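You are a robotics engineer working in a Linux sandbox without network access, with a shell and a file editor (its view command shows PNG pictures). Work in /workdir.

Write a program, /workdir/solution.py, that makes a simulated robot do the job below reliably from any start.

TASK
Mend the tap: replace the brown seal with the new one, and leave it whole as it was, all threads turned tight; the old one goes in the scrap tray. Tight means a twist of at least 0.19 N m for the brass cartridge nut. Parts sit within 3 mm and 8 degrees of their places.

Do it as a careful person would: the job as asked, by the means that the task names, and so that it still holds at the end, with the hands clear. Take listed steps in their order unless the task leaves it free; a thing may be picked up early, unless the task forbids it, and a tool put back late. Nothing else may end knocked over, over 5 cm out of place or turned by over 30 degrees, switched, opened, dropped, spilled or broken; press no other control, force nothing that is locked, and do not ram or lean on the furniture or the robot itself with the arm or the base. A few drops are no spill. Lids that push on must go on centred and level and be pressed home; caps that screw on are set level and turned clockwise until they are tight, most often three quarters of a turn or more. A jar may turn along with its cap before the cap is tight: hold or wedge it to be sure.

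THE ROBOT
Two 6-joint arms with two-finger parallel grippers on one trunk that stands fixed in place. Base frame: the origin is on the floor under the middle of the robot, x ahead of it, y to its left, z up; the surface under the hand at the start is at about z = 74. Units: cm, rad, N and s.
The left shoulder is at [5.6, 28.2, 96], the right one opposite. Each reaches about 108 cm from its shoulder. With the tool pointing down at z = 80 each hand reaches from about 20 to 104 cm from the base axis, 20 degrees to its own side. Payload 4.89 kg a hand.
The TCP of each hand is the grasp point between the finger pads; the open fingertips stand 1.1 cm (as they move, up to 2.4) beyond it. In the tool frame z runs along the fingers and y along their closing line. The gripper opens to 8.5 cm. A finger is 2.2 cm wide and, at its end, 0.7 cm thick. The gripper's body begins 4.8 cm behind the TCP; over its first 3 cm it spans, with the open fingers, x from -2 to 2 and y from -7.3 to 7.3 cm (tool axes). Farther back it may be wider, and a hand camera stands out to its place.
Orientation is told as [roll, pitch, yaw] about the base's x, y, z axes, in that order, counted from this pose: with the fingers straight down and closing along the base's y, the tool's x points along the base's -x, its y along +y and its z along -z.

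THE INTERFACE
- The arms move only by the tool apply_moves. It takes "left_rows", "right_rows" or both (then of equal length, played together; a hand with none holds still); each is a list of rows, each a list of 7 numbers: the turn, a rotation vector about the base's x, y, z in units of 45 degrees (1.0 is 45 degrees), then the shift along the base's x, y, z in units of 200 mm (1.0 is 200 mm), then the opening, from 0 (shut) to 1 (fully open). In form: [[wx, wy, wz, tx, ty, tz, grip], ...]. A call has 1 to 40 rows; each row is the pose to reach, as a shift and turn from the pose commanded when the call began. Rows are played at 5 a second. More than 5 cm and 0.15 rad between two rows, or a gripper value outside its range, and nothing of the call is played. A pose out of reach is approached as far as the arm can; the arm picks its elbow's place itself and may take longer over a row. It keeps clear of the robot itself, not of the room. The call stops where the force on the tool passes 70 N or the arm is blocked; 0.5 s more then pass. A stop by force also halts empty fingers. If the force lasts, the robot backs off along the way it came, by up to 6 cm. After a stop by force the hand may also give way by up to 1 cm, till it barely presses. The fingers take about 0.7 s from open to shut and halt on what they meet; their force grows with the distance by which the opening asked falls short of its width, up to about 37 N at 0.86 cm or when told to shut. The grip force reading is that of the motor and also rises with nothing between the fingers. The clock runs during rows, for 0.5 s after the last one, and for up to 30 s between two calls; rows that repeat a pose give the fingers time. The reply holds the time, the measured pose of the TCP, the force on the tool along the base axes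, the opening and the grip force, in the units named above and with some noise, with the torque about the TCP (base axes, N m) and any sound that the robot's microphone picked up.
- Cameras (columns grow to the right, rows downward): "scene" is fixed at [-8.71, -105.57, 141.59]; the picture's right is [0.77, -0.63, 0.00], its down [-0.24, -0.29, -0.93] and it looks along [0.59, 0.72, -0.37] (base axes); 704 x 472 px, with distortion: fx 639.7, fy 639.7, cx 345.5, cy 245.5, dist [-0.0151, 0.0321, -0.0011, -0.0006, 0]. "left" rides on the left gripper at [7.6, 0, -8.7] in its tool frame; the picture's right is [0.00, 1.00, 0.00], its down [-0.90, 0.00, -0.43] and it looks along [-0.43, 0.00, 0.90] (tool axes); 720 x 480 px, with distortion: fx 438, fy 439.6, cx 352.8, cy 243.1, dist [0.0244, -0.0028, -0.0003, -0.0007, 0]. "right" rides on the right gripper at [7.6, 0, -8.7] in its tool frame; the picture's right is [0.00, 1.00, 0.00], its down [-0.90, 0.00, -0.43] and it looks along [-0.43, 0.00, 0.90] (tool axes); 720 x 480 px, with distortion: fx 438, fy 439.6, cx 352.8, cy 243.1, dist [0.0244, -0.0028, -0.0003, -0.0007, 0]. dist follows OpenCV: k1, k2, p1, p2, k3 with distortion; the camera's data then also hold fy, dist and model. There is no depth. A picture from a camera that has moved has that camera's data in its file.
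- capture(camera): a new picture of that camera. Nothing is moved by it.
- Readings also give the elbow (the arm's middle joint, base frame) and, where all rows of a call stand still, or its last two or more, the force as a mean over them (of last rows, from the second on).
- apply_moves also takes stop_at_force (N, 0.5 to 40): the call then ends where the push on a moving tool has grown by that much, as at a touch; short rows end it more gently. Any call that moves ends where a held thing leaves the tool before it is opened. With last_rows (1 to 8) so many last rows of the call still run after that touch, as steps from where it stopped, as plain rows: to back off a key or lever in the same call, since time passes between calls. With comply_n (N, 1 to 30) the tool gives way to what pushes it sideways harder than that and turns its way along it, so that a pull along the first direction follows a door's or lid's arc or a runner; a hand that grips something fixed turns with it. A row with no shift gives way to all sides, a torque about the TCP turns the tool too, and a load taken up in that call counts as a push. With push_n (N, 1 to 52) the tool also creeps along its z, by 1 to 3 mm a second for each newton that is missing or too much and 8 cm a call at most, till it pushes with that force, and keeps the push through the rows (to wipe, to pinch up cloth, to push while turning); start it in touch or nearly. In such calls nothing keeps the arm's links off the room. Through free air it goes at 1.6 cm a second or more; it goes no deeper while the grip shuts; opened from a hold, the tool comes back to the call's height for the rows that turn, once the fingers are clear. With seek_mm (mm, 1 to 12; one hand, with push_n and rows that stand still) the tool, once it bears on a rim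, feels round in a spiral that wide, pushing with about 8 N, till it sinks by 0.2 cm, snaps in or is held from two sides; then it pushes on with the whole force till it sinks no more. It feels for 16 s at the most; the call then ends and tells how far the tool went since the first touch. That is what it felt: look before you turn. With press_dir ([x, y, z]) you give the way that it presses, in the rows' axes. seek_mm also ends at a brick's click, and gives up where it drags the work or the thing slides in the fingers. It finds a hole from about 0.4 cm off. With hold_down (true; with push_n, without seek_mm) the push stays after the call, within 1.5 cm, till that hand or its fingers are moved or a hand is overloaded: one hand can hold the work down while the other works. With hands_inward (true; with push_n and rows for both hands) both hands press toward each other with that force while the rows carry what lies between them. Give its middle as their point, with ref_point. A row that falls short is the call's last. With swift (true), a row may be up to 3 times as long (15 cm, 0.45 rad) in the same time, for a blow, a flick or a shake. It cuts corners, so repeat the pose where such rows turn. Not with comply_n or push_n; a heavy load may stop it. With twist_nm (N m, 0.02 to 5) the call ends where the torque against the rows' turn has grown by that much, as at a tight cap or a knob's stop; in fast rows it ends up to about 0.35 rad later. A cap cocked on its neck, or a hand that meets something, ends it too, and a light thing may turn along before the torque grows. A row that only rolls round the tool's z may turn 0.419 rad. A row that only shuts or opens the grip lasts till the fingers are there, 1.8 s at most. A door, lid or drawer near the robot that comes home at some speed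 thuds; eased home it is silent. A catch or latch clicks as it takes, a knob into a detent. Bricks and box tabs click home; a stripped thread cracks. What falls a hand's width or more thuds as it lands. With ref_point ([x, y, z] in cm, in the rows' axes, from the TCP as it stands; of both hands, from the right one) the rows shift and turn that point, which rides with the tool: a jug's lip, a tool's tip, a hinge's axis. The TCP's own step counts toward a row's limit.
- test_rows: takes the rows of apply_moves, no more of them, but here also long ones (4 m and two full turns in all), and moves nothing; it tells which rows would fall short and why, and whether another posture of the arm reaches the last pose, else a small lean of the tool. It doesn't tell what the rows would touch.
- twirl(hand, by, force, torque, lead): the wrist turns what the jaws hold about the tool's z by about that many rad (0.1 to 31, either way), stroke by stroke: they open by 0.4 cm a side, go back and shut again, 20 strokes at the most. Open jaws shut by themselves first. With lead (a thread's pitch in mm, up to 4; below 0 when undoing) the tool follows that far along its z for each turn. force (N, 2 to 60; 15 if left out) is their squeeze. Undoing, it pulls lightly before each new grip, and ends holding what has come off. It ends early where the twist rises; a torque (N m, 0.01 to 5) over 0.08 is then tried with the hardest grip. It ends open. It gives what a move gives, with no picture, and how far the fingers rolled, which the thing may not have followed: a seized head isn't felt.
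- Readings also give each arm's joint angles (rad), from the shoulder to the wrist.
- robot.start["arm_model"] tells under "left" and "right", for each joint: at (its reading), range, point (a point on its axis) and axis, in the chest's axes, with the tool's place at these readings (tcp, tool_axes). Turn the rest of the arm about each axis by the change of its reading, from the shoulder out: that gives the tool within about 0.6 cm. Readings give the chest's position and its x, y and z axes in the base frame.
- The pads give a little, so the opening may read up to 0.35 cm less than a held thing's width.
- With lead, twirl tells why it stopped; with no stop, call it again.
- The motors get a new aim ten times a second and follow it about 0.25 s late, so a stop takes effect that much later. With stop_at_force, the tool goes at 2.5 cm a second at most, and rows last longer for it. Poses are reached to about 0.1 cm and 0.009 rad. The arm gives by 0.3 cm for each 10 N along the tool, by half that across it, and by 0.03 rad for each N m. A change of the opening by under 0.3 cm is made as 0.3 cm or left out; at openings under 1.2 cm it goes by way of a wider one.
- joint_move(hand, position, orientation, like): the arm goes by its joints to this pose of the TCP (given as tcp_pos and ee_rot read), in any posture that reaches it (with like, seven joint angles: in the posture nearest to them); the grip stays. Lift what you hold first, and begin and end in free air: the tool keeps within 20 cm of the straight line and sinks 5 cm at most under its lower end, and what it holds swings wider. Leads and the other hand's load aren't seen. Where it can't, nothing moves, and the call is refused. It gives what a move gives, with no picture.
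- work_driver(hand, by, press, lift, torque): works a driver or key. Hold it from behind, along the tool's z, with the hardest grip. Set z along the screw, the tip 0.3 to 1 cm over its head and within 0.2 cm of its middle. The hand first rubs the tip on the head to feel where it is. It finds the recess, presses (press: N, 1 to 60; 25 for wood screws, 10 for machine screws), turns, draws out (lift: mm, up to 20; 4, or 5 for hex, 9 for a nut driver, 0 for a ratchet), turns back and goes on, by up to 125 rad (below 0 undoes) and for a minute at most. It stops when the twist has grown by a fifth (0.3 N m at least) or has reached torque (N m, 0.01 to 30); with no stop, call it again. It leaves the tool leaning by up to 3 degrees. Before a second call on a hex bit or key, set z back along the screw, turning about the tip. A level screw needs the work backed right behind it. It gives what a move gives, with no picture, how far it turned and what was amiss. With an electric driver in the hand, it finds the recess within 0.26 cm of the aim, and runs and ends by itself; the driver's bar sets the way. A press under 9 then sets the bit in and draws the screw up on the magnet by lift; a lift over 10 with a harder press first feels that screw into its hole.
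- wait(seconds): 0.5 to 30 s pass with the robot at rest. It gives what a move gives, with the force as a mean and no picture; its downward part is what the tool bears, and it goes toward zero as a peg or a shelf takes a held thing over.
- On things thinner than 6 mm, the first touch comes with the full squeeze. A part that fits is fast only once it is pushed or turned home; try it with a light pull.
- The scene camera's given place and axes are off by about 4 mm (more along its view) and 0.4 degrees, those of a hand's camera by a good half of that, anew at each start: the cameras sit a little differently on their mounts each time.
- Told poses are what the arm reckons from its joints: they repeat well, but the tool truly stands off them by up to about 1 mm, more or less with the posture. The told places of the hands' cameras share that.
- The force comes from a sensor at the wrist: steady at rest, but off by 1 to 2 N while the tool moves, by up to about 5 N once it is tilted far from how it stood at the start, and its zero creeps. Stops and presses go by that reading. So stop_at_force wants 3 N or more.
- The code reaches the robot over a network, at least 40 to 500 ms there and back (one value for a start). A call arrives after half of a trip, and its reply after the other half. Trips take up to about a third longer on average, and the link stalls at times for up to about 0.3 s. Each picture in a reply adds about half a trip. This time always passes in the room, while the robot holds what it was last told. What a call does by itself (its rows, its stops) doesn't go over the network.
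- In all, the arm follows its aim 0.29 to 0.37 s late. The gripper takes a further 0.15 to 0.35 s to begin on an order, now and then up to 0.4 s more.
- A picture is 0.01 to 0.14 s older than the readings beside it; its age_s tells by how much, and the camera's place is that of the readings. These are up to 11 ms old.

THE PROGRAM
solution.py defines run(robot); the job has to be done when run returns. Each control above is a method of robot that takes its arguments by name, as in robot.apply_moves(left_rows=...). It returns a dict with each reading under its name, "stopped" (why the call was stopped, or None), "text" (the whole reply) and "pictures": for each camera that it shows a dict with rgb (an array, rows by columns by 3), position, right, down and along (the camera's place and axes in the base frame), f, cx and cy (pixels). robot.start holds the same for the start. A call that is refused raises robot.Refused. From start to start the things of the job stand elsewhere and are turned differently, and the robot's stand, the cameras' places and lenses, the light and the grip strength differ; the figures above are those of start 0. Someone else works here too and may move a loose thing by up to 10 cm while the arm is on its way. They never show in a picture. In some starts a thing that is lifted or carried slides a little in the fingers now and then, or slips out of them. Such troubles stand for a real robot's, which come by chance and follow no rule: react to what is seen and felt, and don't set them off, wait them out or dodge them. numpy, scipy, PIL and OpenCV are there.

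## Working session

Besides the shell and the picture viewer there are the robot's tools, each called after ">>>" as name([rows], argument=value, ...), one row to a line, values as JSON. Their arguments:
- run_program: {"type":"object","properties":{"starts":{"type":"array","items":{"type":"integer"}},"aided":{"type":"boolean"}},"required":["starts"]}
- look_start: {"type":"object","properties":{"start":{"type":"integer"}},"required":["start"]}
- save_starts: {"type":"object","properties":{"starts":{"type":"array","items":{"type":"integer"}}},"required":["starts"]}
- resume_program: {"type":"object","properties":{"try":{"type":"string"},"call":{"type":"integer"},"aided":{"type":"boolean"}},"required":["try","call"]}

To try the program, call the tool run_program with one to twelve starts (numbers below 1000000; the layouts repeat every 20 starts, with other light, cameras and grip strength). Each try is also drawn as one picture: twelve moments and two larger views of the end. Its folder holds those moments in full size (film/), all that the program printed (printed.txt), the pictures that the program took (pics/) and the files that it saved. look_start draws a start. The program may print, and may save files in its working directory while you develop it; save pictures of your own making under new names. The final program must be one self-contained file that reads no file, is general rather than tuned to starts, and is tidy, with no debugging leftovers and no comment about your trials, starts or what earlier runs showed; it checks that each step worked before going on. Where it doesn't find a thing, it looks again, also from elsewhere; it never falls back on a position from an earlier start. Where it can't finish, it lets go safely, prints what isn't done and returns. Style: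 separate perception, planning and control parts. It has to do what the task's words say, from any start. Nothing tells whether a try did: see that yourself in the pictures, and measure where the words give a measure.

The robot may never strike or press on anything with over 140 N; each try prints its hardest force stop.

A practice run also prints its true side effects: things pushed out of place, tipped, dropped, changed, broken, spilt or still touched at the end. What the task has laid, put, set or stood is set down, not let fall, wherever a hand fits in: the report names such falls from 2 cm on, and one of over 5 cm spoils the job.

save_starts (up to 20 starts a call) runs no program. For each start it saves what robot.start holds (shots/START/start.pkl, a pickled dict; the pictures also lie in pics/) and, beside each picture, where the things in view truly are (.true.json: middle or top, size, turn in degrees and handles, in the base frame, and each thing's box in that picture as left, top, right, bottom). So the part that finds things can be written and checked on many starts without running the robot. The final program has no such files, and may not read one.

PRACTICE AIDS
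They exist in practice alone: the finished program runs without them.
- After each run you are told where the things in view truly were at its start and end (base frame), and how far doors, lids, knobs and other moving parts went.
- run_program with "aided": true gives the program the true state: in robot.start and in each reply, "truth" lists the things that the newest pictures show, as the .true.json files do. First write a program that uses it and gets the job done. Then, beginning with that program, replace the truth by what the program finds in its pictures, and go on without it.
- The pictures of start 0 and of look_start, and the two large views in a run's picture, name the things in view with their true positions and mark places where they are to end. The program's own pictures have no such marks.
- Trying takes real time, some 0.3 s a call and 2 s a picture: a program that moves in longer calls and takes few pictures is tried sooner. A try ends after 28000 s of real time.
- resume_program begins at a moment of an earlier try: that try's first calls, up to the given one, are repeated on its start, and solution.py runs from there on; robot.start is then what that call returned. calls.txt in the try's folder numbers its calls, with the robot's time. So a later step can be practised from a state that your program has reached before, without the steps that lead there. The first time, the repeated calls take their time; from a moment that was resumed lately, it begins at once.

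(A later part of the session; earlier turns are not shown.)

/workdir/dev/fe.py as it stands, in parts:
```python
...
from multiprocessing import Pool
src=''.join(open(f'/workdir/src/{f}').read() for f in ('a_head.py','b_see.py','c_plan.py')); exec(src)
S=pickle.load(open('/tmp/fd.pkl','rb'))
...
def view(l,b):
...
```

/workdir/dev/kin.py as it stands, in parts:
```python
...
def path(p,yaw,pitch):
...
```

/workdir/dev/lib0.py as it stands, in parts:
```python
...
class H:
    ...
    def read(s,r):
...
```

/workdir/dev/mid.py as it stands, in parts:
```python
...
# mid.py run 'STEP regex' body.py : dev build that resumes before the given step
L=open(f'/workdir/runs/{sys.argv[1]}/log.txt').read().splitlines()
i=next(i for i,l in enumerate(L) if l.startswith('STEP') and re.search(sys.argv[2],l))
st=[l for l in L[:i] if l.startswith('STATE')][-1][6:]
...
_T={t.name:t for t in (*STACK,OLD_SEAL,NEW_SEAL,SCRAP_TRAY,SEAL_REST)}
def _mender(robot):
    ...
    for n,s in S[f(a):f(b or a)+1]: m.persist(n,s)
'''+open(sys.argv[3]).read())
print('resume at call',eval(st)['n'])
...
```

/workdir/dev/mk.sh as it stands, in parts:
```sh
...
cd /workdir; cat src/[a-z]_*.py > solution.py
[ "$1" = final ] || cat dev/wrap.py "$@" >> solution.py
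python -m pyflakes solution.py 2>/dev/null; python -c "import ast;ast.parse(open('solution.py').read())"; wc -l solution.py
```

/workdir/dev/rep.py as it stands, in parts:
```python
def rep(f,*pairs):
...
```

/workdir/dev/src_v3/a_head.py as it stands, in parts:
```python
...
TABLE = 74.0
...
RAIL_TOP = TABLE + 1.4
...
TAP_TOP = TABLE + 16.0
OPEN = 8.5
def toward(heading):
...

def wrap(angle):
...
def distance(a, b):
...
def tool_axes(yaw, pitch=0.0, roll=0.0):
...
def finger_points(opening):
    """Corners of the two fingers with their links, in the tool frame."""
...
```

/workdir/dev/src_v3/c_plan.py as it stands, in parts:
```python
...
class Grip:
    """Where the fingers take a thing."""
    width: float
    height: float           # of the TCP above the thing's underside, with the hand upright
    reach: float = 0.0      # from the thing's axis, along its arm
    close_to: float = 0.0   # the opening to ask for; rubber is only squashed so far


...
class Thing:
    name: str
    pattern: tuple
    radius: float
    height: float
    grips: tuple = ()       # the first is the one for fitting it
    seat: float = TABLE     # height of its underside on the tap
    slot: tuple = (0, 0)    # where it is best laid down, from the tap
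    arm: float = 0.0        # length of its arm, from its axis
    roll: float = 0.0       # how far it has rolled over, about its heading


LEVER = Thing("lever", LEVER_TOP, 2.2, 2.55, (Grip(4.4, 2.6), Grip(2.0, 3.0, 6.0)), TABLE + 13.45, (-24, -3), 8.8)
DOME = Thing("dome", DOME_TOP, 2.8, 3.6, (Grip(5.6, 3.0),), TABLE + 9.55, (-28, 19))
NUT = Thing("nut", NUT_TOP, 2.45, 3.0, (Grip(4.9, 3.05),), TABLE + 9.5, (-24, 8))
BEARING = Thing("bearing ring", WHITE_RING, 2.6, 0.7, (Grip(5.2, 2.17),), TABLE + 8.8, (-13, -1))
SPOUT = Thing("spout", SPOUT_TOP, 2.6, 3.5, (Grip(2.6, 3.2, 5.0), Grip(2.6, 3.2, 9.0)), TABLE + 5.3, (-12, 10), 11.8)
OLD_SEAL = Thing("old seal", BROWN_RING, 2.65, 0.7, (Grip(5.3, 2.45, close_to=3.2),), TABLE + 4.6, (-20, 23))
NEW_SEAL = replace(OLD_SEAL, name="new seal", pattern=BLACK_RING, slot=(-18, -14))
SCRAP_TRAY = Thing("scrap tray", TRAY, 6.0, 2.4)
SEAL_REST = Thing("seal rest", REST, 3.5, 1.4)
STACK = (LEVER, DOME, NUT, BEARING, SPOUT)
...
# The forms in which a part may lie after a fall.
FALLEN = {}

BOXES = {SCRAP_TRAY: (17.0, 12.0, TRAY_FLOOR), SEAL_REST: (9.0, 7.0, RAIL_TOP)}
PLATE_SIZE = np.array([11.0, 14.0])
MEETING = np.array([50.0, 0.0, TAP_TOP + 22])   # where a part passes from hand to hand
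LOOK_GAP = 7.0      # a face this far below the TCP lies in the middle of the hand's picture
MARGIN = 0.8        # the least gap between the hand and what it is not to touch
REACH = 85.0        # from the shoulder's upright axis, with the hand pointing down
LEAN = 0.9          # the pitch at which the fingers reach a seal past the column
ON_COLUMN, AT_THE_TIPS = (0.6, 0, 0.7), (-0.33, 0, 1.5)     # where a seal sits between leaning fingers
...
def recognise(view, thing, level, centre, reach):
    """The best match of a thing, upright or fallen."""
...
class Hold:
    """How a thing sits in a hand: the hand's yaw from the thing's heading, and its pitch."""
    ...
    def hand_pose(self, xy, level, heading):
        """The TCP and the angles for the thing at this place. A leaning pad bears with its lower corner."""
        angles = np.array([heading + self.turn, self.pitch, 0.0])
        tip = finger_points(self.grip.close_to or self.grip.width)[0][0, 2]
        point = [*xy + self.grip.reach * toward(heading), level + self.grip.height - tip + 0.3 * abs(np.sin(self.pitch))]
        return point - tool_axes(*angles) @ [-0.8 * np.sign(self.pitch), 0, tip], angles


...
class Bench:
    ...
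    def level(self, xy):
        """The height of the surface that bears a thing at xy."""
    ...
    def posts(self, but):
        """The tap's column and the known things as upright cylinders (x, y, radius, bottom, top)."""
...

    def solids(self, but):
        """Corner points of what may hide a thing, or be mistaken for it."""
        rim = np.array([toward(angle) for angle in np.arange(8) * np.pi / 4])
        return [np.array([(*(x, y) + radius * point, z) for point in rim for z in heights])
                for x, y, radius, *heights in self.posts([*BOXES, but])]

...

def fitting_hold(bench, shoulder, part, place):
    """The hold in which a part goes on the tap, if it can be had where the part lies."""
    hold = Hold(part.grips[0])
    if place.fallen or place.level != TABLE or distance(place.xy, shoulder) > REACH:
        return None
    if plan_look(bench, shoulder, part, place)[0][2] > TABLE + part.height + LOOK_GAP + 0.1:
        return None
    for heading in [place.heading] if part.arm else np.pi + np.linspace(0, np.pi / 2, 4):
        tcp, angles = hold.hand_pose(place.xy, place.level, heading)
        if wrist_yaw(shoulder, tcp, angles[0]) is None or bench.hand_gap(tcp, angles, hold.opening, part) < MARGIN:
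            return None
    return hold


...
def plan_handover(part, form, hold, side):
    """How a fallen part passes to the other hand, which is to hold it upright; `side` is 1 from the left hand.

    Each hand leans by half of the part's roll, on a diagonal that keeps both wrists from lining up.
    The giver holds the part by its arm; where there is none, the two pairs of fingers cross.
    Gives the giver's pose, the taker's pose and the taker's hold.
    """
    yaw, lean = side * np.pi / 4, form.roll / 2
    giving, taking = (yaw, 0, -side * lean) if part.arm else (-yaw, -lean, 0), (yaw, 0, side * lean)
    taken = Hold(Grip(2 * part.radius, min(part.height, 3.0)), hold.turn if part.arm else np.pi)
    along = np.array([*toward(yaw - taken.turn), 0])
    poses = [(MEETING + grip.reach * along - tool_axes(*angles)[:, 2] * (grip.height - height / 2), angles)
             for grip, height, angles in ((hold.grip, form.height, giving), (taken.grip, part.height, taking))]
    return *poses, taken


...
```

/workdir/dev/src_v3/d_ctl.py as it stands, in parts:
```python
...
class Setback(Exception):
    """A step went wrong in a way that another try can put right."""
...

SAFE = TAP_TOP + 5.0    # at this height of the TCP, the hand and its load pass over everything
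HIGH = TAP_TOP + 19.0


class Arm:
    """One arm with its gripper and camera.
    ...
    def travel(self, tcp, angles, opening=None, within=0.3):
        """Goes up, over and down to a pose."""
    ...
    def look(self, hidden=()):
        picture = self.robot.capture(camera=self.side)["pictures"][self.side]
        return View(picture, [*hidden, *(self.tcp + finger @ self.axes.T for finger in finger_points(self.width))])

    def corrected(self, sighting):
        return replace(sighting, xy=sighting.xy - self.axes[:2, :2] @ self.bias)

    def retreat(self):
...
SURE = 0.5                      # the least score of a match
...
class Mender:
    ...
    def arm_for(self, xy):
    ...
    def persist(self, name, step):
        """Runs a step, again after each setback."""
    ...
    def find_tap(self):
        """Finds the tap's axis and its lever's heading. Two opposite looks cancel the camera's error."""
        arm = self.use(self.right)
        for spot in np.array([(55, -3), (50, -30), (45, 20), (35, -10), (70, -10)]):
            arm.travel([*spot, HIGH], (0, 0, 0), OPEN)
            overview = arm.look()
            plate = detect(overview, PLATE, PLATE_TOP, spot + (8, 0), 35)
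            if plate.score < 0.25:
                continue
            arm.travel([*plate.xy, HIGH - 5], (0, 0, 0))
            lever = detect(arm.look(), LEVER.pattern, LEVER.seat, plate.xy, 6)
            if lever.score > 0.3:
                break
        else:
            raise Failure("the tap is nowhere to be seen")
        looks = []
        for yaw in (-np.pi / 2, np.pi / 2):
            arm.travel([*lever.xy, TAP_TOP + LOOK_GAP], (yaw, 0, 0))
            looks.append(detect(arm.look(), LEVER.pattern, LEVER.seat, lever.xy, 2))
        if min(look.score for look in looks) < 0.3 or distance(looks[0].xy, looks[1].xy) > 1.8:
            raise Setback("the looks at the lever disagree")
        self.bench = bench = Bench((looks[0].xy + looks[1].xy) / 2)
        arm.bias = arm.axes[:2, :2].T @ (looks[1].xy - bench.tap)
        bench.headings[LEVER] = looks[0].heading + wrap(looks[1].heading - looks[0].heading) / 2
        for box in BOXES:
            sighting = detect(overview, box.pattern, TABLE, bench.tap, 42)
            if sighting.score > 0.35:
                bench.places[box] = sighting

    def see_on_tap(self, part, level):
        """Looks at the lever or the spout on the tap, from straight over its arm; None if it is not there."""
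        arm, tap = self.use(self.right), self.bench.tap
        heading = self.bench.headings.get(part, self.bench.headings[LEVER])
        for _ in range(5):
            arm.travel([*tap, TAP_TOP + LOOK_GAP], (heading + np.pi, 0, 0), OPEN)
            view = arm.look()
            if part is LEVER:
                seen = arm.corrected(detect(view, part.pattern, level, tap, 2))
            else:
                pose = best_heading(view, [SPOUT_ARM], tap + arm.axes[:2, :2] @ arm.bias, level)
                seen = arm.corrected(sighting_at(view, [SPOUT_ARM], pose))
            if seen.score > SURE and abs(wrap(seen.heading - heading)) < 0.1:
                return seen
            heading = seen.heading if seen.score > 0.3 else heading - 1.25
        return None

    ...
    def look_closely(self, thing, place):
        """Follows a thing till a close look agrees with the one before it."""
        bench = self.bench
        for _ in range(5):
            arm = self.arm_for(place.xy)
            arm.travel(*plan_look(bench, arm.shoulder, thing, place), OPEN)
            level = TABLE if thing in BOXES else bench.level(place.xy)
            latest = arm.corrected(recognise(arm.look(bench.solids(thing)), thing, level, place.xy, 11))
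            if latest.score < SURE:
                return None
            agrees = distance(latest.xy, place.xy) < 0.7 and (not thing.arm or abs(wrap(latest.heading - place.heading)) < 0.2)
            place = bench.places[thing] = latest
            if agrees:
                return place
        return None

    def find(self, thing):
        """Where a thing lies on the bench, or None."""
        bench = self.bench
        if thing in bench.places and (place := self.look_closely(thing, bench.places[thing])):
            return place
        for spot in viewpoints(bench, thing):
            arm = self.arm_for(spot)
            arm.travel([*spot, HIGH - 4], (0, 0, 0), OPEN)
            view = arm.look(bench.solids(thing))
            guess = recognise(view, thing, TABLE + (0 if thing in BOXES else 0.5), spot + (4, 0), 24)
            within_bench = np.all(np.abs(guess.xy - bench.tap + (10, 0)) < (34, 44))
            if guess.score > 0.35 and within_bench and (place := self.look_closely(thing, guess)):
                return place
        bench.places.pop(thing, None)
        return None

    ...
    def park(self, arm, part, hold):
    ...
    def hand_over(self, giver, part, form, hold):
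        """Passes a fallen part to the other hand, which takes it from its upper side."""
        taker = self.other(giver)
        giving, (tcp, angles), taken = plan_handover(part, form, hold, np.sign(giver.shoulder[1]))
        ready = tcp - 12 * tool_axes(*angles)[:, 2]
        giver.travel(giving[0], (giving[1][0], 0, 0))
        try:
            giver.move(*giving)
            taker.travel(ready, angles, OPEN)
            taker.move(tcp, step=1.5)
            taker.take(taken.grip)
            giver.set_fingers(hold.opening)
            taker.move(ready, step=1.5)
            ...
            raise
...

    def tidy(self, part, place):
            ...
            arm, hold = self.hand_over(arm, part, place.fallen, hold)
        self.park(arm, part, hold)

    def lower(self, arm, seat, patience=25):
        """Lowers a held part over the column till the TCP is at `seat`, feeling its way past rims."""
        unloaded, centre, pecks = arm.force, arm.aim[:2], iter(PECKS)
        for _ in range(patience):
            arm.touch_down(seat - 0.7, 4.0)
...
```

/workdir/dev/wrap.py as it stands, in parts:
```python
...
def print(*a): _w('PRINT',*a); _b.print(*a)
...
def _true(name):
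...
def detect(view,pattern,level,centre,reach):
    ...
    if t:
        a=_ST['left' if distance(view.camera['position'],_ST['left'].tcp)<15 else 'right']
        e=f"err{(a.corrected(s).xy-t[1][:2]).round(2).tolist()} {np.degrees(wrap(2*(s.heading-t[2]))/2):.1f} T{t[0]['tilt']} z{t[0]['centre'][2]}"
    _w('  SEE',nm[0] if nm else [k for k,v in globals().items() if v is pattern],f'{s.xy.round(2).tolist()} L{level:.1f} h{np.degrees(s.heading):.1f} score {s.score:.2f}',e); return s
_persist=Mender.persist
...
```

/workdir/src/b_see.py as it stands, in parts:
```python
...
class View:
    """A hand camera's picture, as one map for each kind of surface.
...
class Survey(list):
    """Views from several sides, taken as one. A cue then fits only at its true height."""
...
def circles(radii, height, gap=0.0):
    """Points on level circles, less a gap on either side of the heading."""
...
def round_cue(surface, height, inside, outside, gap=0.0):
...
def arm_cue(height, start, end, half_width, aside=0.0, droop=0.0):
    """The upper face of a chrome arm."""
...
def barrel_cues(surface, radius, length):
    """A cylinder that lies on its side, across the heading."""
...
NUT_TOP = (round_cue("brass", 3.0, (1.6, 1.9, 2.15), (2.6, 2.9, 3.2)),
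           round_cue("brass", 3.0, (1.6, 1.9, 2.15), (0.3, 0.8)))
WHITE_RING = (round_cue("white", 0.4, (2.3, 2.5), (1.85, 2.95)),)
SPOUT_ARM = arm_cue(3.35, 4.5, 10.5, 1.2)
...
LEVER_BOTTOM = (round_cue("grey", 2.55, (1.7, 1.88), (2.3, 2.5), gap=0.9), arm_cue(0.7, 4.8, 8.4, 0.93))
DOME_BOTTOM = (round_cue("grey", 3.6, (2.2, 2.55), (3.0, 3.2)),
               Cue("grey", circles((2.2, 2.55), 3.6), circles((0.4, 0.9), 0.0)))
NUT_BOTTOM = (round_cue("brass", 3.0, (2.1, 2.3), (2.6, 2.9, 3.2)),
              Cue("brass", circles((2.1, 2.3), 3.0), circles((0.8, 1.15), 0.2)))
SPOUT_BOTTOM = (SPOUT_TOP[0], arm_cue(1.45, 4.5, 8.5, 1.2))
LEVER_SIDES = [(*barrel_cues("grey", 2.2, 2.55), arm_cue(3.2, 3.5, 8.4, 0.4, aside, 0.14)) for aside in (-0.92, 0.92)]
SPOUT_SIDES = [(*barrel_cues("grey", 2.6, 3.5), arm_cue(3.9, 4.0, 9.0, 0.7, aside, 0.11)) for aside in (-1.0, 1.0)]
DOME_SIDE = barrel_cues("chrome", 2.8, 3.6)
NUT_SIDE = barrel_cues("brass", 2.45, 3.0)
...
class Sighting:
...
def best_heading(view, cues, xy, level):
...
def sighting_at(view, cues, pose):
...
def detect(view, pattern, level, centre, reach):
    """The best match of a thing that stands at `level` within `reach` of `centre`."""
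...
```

```bash
cd /workdir; grep -h 'L hand_over' runs/049_start13/log.txt runs/050_start1635/log.txt | grep -o ' a0.0 w[0-9.]*' | uniq | tr '\n' ' '; python - <<'E'
import sys; sys.path.insert(0,'dev')
from rep import rep
rep('b_see.py',
'circles((0.8, 1.15), 0.2)))','circles((0.4, 0.9), 0.2)))',
'round_cue("brass", 3.0, (1.6, 1.9, 2.15), (0.3, 0.8))','round_cue("brass", 3.0, (1.6, 1.9, 2.15), (0.7, 1.1))',
'''LEVER_SIDES = [(*barrel_cues("grey", 2.2, 2.55), arm_cue(3.2, 3.5, 8.4, 0.4, aside, 0.14)) for aside in (-0.92, 0.92)]
SPOUT_SIDES = [(*barrel_cues("grey", 2.6, 3.5), arm_cue(3.9, 4.0, 9.0, 0.7, aside, 0.11)) for aside in (-1.0, 1.0)]
''','''LEVER_SIDE = {aside: (*barrel_cues("grey", 2.2, 2.55), arm_cue(3.2, 3.5, 8.4, 0.4, aside, 0.14))
              for aside in (-0.9, 0.9)}
SPOUT_SIDE = {aside: (*barrel_cues("grey", 2.6, 3.5), arm_cue(3.9, 4.0, 9.0, 0.7, aside, 0.11))
              for aside in (-1.0, 1.0)}
''')
rep('c_plan.py',
'''    close_to: float = 0.0   # the opening''','''    aside: float = 0.0      # from the thing's axis, to the left of its arm
    close_to: float = 0.0   # the opening''',
'''    roll: float = 0.0       # how far it has rolled over, about its heading
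''','''    roll: float = 0.0       # how far it has rolled over, about its heading

    def upturned(self, pattern, grip):
        return replace(self, roll=np.pi, pattern=pattern, grips=(grip,))

    def on_its_side(self, pattern, grip):
        return replace(self, roll=np.pi / 2, pattern=pattern, grips=(grip,), height=2 * self.radius)
''',
'Grip(2.0, 3.0, 6.0))','Grip(2.0, 3.0, 4.5))',
'FALLEN = {}\n','''FALLEN = {
    LEVER: (LEVER.upturned(LEVER_BOTTOM, Grip(2.0, 2.5, 4.0)),
            *(LEVER.on_its_side(pattern, Grip(0.7, 2.9, 4.0, aside)) for aside, pattern in LEVER_SIDE.items())),
    DOME: (DOME.upturned(DOME_BOTTOM, DOME.grips[0]), DOME.on_its_side(DOME_SIDE, Grip(5.6, 3.8))),
    NUT: (NUT.upturned(NUT_BOTTOM, NUT.grips[0]), NUT.on_its_side(NUT_SIDE, Grip(4.9, 3.5))),
    SPOUT: (SPOUT.upturned(SPOUT_BOTTOM, Grip(2.6, 2.5, 5.0)),
            *(SPOUT.on_its_side(pattern, Grip(1.4, 3.0, 5.0, aside)) for aside, pattern in SPOUT_SIDE.items())),
}
''',
'''        point = [*xy + self.grip.reach * toward(heading), level + self.grip.height - tip + 0.3 * abs(np.sin(self.pitch))]
''','''        point = [*xy + self.grip.reach * toward(heading) + self.grip.aside * toward(heading + np.pi / 2),
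                 level + self.grip.height - tip + 0.3 * abs(np.sin(self.pitch))]
''',
'''def fitting_hold(''','''def plan_survey(shoulder, xy):
    """Three poses from which the camera looks at a spot at a slant, each from another side."""
    bearing = np.arctan2(*(xy - shoulder)[::-1])
    return [(np.array([*xy - 4.5 * toward(yaw), SAFE]), (yaw, 0, 0)) for yaw in bearing + np.array([-1.9, 0, 1.9])]


def fitting_hold(''',
'''MEETING = ''','''SAFE = TAP_TOP + 5.0    # at this height of the TCP, the hand and its load pass over everything
HIGH = TAP_TOP + 19.0
MEETING = ''',
'''    yaw, lean = side * np.pi / 4, form.roll / 2
    giving, taking = (yaw, 0, -side * lean) if part.arm else (-yaw, -lean, 0), (yaw, 0, side * lean)
    taken = Hold(Grip(2 * part.radius, min(part.height, 3.0)), hold.turn if part.arm else np.pi)
    along = np.array([*toward(yaw - taken.turn), 0])
    poses = [(MEETING + grip.reach * along - tool_axes(*angles)[:, 2] * (grip.height - height / 2), angles)
             for grip, height, angles in ((hold.grip, form.height, giving), (taken.grip, part.height, taking))]
    return *poses, taken
''','''    def presenting(thing, how, angles):
        tcp, upright = how.hand_pose(np.zeros(2), -thing.height / 2, 0.0)
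        return MEETING + tool_axes(*angles) @ tool_axes(*upright).T @ tcp, angles

    yaw, lean = side * np.pi / 4, form.roll / 2
    taken = Hold(Grip(2 * part.radius, min(part.height, 3.0)), hold.turn if part.arm else np.pi)
    giving = (yaw, 0, -side * lean) if part.arm else (-yaw, -lean, 0)
    return presenting(form, hold, giving), presenting(part, taken, (yaw, 0, side * lean)), taken
''')
rep('d_ctl.py',
'''SAFE = TAP_TOP + 5.0    # at this height of the TCP, the hand and its load pass over everything
HIGH = TAP_TOP + 19.0


''','',
'''        return View(picture, [*hidden, *(self.tcp + finger @ self.axes.T for finger in finger_points(self.width))])

    def corrected(self, sighting):
        return replace(sighting, xy=sighting.xy - self.axes[:2, :2] @ self.bias)
''','''        fingers = [self.tcp + finger @ self.axes.T for finger in finger_points(self.width)]
        return View({**picture, "position": picture["position"] - self.axes[:, :2] @ self.bias}, [*hidden, *fingers])
''',
'''                seen = arm.corrected(detect(view, part.pattern, level, tap, 2))
            else:
                pose = best_heading(view, [SPOUT_ARM], tap + arm.axes[:2, :2] @ arm.bias, level)
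                seen = arm.corrected(sighting_at(view, [SPOUT_ARM], pose))
''','''                seen = detect(view, part.pattern, level, tap, 2)
            else:
                seen = sighting_at(view, [SPOUT_ARM], best_heading(view, [SPOUT_ARM], tap, level))
''',
'latest = arm.corrected(recognise(arm.look(bench.solids(thing)), thing, level, place.xy, 11))','latest = detect(arm.look(bench.solids(thing)), thing.pattern, level, place.xy, 11)',
'''    def find(self, thing):
''','''    def make_out(self, part, place):
        """Tells from three sides in which form a part lies."""
        arm, views = self.arm_for(place.xy), Survey()
        for pose in plan_survey(arm.shoulder, place.xy):
            arm.travel(*pose, OPEN)
            views.append(arm.look(self.bench.solids(part)))
        return recognise(views, part, self.bench.level(place.xy), place.xy, 4)

    def find(self, thing):
''',
'''            within_bench = np.all(np.abs(guess.xy - bench.tap + (10, 0)) < (34, 44))
            if guess.score > 0.35 and within_bench and (place := self.look_closely(thing, guess)):
                return place
''','''            if guess.score < 0.35 or np.any(np.abs(guess.xy - bench.tap + (10, 0)) > (34, 44)):
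                continue
            if thing in FALLEN:
                guess = self.make_out(thing, guess)
                if guess.fallen and guess.score > SURE:
                    return guess
            if not guess.fallen and (place := self.look_closely(thing, guess)):
                return place
''',
'''            taker.travel(ready, angles, OPEN)''','''            taker.travel(ready, angles, taken.opening)''',
'''        self.park(arm, part, hold)

    def lower(''','''        self.park(arm, part, hold)
        if place.fallen and self.make_out(part, self.bench.places[part]).fallen:
            del self.bench.places[part]
            raise Setback("it still lies the wrong way up")

    def lower(''',
'''                bench.places[box] = sighting
''','''                bench.places[box] = sighting
        if SEAL_REST in bench.places:
            bench.places[NEW_SEAL] = replace(bench.places[SEAL_REST], level=RAIL_TOP)
''')
s=open('dev/wrap.py').read()
s=s.replace("""        a=_ST['left' if distance(view.camera['position'],_ST['left'].tcp)<15 else 'right']
""","").replace("a.corrected(s).xy","s.xy")
s=s.replace("nm[0] if nm else [k for k,v in globals().items() if v is pattern]","('J-' if isinstance(view,Survey) else '')+(nm[0] if nm else ([f'{f.name}@{np.degrees(f.roll):.0f}' for F in FALLEN.values() for f in F if f.pattern is pattern]+['PLATE'])[0])")
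open('dev/wrap.py','w').write(s)
E
grep -n 'close_to=\|Grip(' src/*.py | cut -c1-140 | head -30
```

```text
 a0.0 w4.4  a0.0 w5.6  a0.0 w4.92  a0.0 w5.2  a0.0 w0.68  a0.0 w2.96  a0.0 w1.4  a0.0 w4.39  a0.0 w5.6  a0.0 w4.91  a0.0 w5.2  a0.0 w0.72  a0.0 w0.68  a0.0 w2.96  a0.0 w1.4 src/c_plan.py:34:LEVER = Thing("lever", LEVER_TOP, 2.2, 2.55, (Grip(4.4, 2.6), Grip(2.0, 3.0, 4.5)), TABLE + 13.45, (-24, -3), 8.8)
src/c_plan.py:35:DOME = Thing("dome", DOME_TOP, 2.8, 3.6, (Grip(5.6, 3.0),), TABLE + 9.55, (-28, 19))
src/c_plan.py:36:NUT = Thing("nut", NUT_TOP, 2.45, 3.0, (Grip(4.9, 3.05),), TABLE + 9.5, (-24, 8))
src/c_plan.py:37:BEARING = Thing("bearing ring", WHITE_RING, 2.6, 0.7, (Grip(5.2, 2.17),), TABLE + 8.8, (-13, -1))
src/c_plan.py:38:SPOUT = Thing("spout", SPOUT_TOP, 2.6, 3.5, (Grip(2.6, 3.2, 5.0), Grip(2.6, 3.2, 9.0)), TABLE + 5.3, (-12, 10), 11.8)
src/c_plan.py:39:OLD_SEAL = Thing("old seal", BROWN_RING, 2.65, 0.7, (Grip(5.3, 2.45, close_to=3.2),), TABLE + 4.6, (-20, 23))
src/c_plan.py:50:    LEVER: (LEVER.upturned(LEVER_BOTTOM, Grip(2.0, 2.5, 4.0)),
src/c_plan.py:51:            *(LEVER.on_its_side(pattern, Grip(0.7, 2.9, 4.0, aside)) for aside, pattern in LEVER_SIDE.items())),
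src/c_plan.py:52:    DOME: (DOME.upturned(DOME_BOTTOM, DOME.grips[0]), DOME.on_its_side(DOME_SIDE, Grip(5.6, 3.8))),
src/c_plan.py:53:    NUT: (NUT.upturned(NUT_BOTTOM, NUT.grips[0]), NUT.on_its_side(NUT_SIDE, Grip(4.9, 3.5))),
src/c_plan.py:54:    SPOUT: (SPOUT.upturned(SPOUT_BOTTOM, Grip(2.6, 2.5, 5.0)),
src/c_plan.py:55:            *(SPOUT.on_its_side(pattern, Grip(1.4, 3.0, 5.0, aside)) for aside, pattern in SPOUT_SIDE.items())),
src/c_plan.py:241:    taken = Hold(Grip(2 * part.radius, min(part.height, 3.0)), hold.turn if part.arm else np.pi)
```

```bash
cd /workdir; python - <<'E'
import sys; sys.path.insert(0,'dev')
from rep import rep
rep('d_ctl.py','''        if SEAL_REST in bench.places:
            bench.places[NEW_SEAL] = replace(bench.places[SEAL_REST], level=RAIL_TOP)
''','')
rep('c_plan.py','''    def solids(self, but):
        """Corner points of what may hide a thing, or be mistaken for it."""
''','''    def solids(self, thing):
        """Corner points of what may hide a thing, or be mistaken for it."""
        harmless = [thing, SCRAP_TRAY] if thing in STACK else [*BOXES, OLD_SEAL, NEW_SEAL]
''','self.posts([*BOXES, but])]','self.posts(harmless)]')
E
cat > dev/x7.py <<'E'
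def run(robot):
    m=_mender(robot); b=m.bench
    for a in (m.left,m.right): a.angles=np.array(robot.start[a.side+'_ee_rot'][::-1])
    for part,xy,h in _LYING: b.places[_T[part]]=Sighting(np.array(xy),TABLE,h,1.0)
    for part,xy,h in _LYING:
        b.places.pop(_T[part]); m.persist('take off the '+part,partial(m.take_off,_T[part]))
        t=_true(part); print(part,t and (t[0]['centre'],t[0]['tilt']))
E
(echo "_LYING=[('lever',(36.3,-4.8),3.14),('dome',(41.2,18.4),0),('nut',(44,7),0),('spout',(53.3,11.1),2.27)]"; cat dev/x7.py) > /tmp/b.py
cat > dev/mid2.py <<'E'
import sys,os
# mid2.py run body.py : harness with the last STATE of a run
L=open(f'/workdir/runs/{sys.argv[1]}/log.txt').read().splitlines()
open('/tmp/_r_log','w')
import re
s=open('/workdir/dev/mid.py').read().replace("i=next(i for i,l in enumerate(L) if l.startswith('STEP') and re.search(sys.argv[2],l))","i=len(L)").replace('sys.argv[3]','sys.argv[2]')
exec(s)
E
python dev/mid2.py 049_start13 /tmp/b.py; tail -1 runs/049_start13/calls.txt; tail -1 runs/049_start625/calls.txt
```

```text
1280 solution.py
resume at call 122
472 1104.9 s capture
444 949.9 s capture
```

>>> resume_program(try="049_start13", call=472, aided=true)

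```text
start 13: the program crashed; ended at 1407 s after 113 calls; force stops 0; side effects: none; picture: runs/051_start13/film.png
truly, at the start (base frame, cm): new seal middle [59.0, -16.0, 75.7], turned -74.0 degrees; chrome spout middle [65.0, 2.6, 81.0], turned -140.0 degrees; white bearing ring middle [68.0, -1.0, 83.2], turned -90.0 degrees; chrome dome middle [68.0, -1.0, 85.4], turned -90.0 degrees; tap lever middle [64.7, -1.0, 88.7], turned -90.0 degrees; brown seal middle [68.0, -1.0, 79.0], turned -90.0 degrees; scrap tray top [71.0, 29.0, 74.4], turned -90.0 degrees; scrap tray middle [71.0, 29.0, 75.2], turned -90.0 degrees; seal rest middle [59.0, -16.0, 74.7], turned -74.0 degrees
truly, at the end (base frame, cm): new seal middle [58.0, -16.5, 75.7], turned -82.0 degrees; chrome spout middle [50.3, 14.7, 76.1], turned 130.0 degrees; white bearing ring middle [54.9, -2.0, 74.3], turned -90.0 degrees; chrome dome middle [41.2, 18.4, 76.8], turned 90.0 degrees; blue cartridge middle [68.0, -1.0, 86.0], turned -90.0 degrees; brass cartridge nut middle [44.0, 7.0, 76.5], turned 180.0 degrees; tap lever middle [59.9, -12.4, 76.2], turned -48.0 degrees; brown seal middle [68.0, -1.0, 78.9], turned -90.0 degrees; scrap tray top [71.0, 29.0, 74.4], turned -90.0 degrees; seal rest middle [59.0, -16.0, 74.7], turned -74.0 degrees; scrap tray middle [71.0, 29.0, 75.2], turned -90.0 degrees; tap leaflet middle [89.3, -28.7, 87.3], turned -98.0 degrees; flow meter middle [61.2, 55.9, 79.3], turned -90.0 degrees; flow meter middle [61.2, 62.5, 79.3], turned -90.0 degrees; flow meter middle [61.2, 69.1, 79.3], turned -90.0 degrees; brass air vent middle [67.6, 55.9, 79.1], turned -90.0 degrees
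ying again to take off the lever: it slipped out of the fingers.
Trying again to take off the lever: the right arm can't get there.
Traceback (most recent call last):
  File "solution.py", line 1279, in run
    b.places.pop(_T[part]); m.persist('take off the '+part,partial(m.take_off,_T[part]))
                            ~~~~~~~~~^^^^^^^^^^^^^^^^^^^^^^^^^^^^^^^^^^^^^^^^^^^^^^^^^^^
  File "solution.py", line 1255, in _p
    _w('STEP',name); r=_persist(self,name,step); b=self.bench
                       ~~~~~~~~^^^^^^^^^^^^^^^^
  File "solution.py", line 697, in persist
    return step()
  File "solution.py", line 978, in take_off
    place = self.find(part) if part in self.bench.handled else None
            ~~~~~~~~~^^^^^^
  File "solution.py", line 788, in find
    arm.travel([*spot, HIGH - 4], (0, 0, 0), OPEN)
    ~~~~~~~~~~^^^^^^^^^^^^^^^^^^^^^^^^^^^^^^^^^^^^
  File "solution.py", line 619, in travel
    self.move(tcp, angles, 3.0 if tcp[2] > SAFE - 0.5 else 2.0, within)
    ~~~~~~~~~^^^^^^^^^^^^^^^^^^^^^^^^^^^^^^^^^^^^^^^^^^^^^^^^^^^^^^^^^^
  File "solution.py", line 593, in move
    self.move(self.aim + share * (tcp - self.aim), self.angles + share * (angles - self.angles), step, 3.0)
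    ~~~~~~~~~^^^^^^^^^^^^^^^^^^^^^^^^^^^^^^^^^^^^^^^^^^^^^^^^^^^^^^^^^^^^^^^^^^^^^^^^^^^^^^^^^^^^^^^^^^^^^^
  File "solution.py", line 595, in move
    self._glide(tcp, angles, step)
    ~~~~~~~~~~~^^^^^^^^^^^^^^^^^^^
  File "solution.py", line 584, in _glide
    self._play(Rotation.from_matrix(rotations @ self.aim_axes.T).as_rotvec(), shares * (tcp - self.aim))
    ~~~~~~~~~~^^^^^^^^^^^^^^^^^^^^^^^^^^^^^^^^^^^^^^^^^^^^^^^^^^^^^^^^^^^^^^^^^^^^^^^^^^^^^^^^^^^^^^^^^^
  File "solution.py", line 556, in _play
    self._read(self.robot.apply_moves(**{self.side + "_rows": np.array(rows).tolist()}, **options))
               ~~~~~~~~~~~~~~~~~~~~~~^^^^^^^^^^^^^^^^^^^^^^^^^^^^^^^^^^^^^^^^^^^^^^^^^^^^^^^^^^^^^
  File "solution.py", line 1230, in call
    r=getattr(s.r,name)(**k); s.n+=1; _ST['truth']=r.get('truth',[])
Refused: row 1 steps farther than a row can; nothing moved
```

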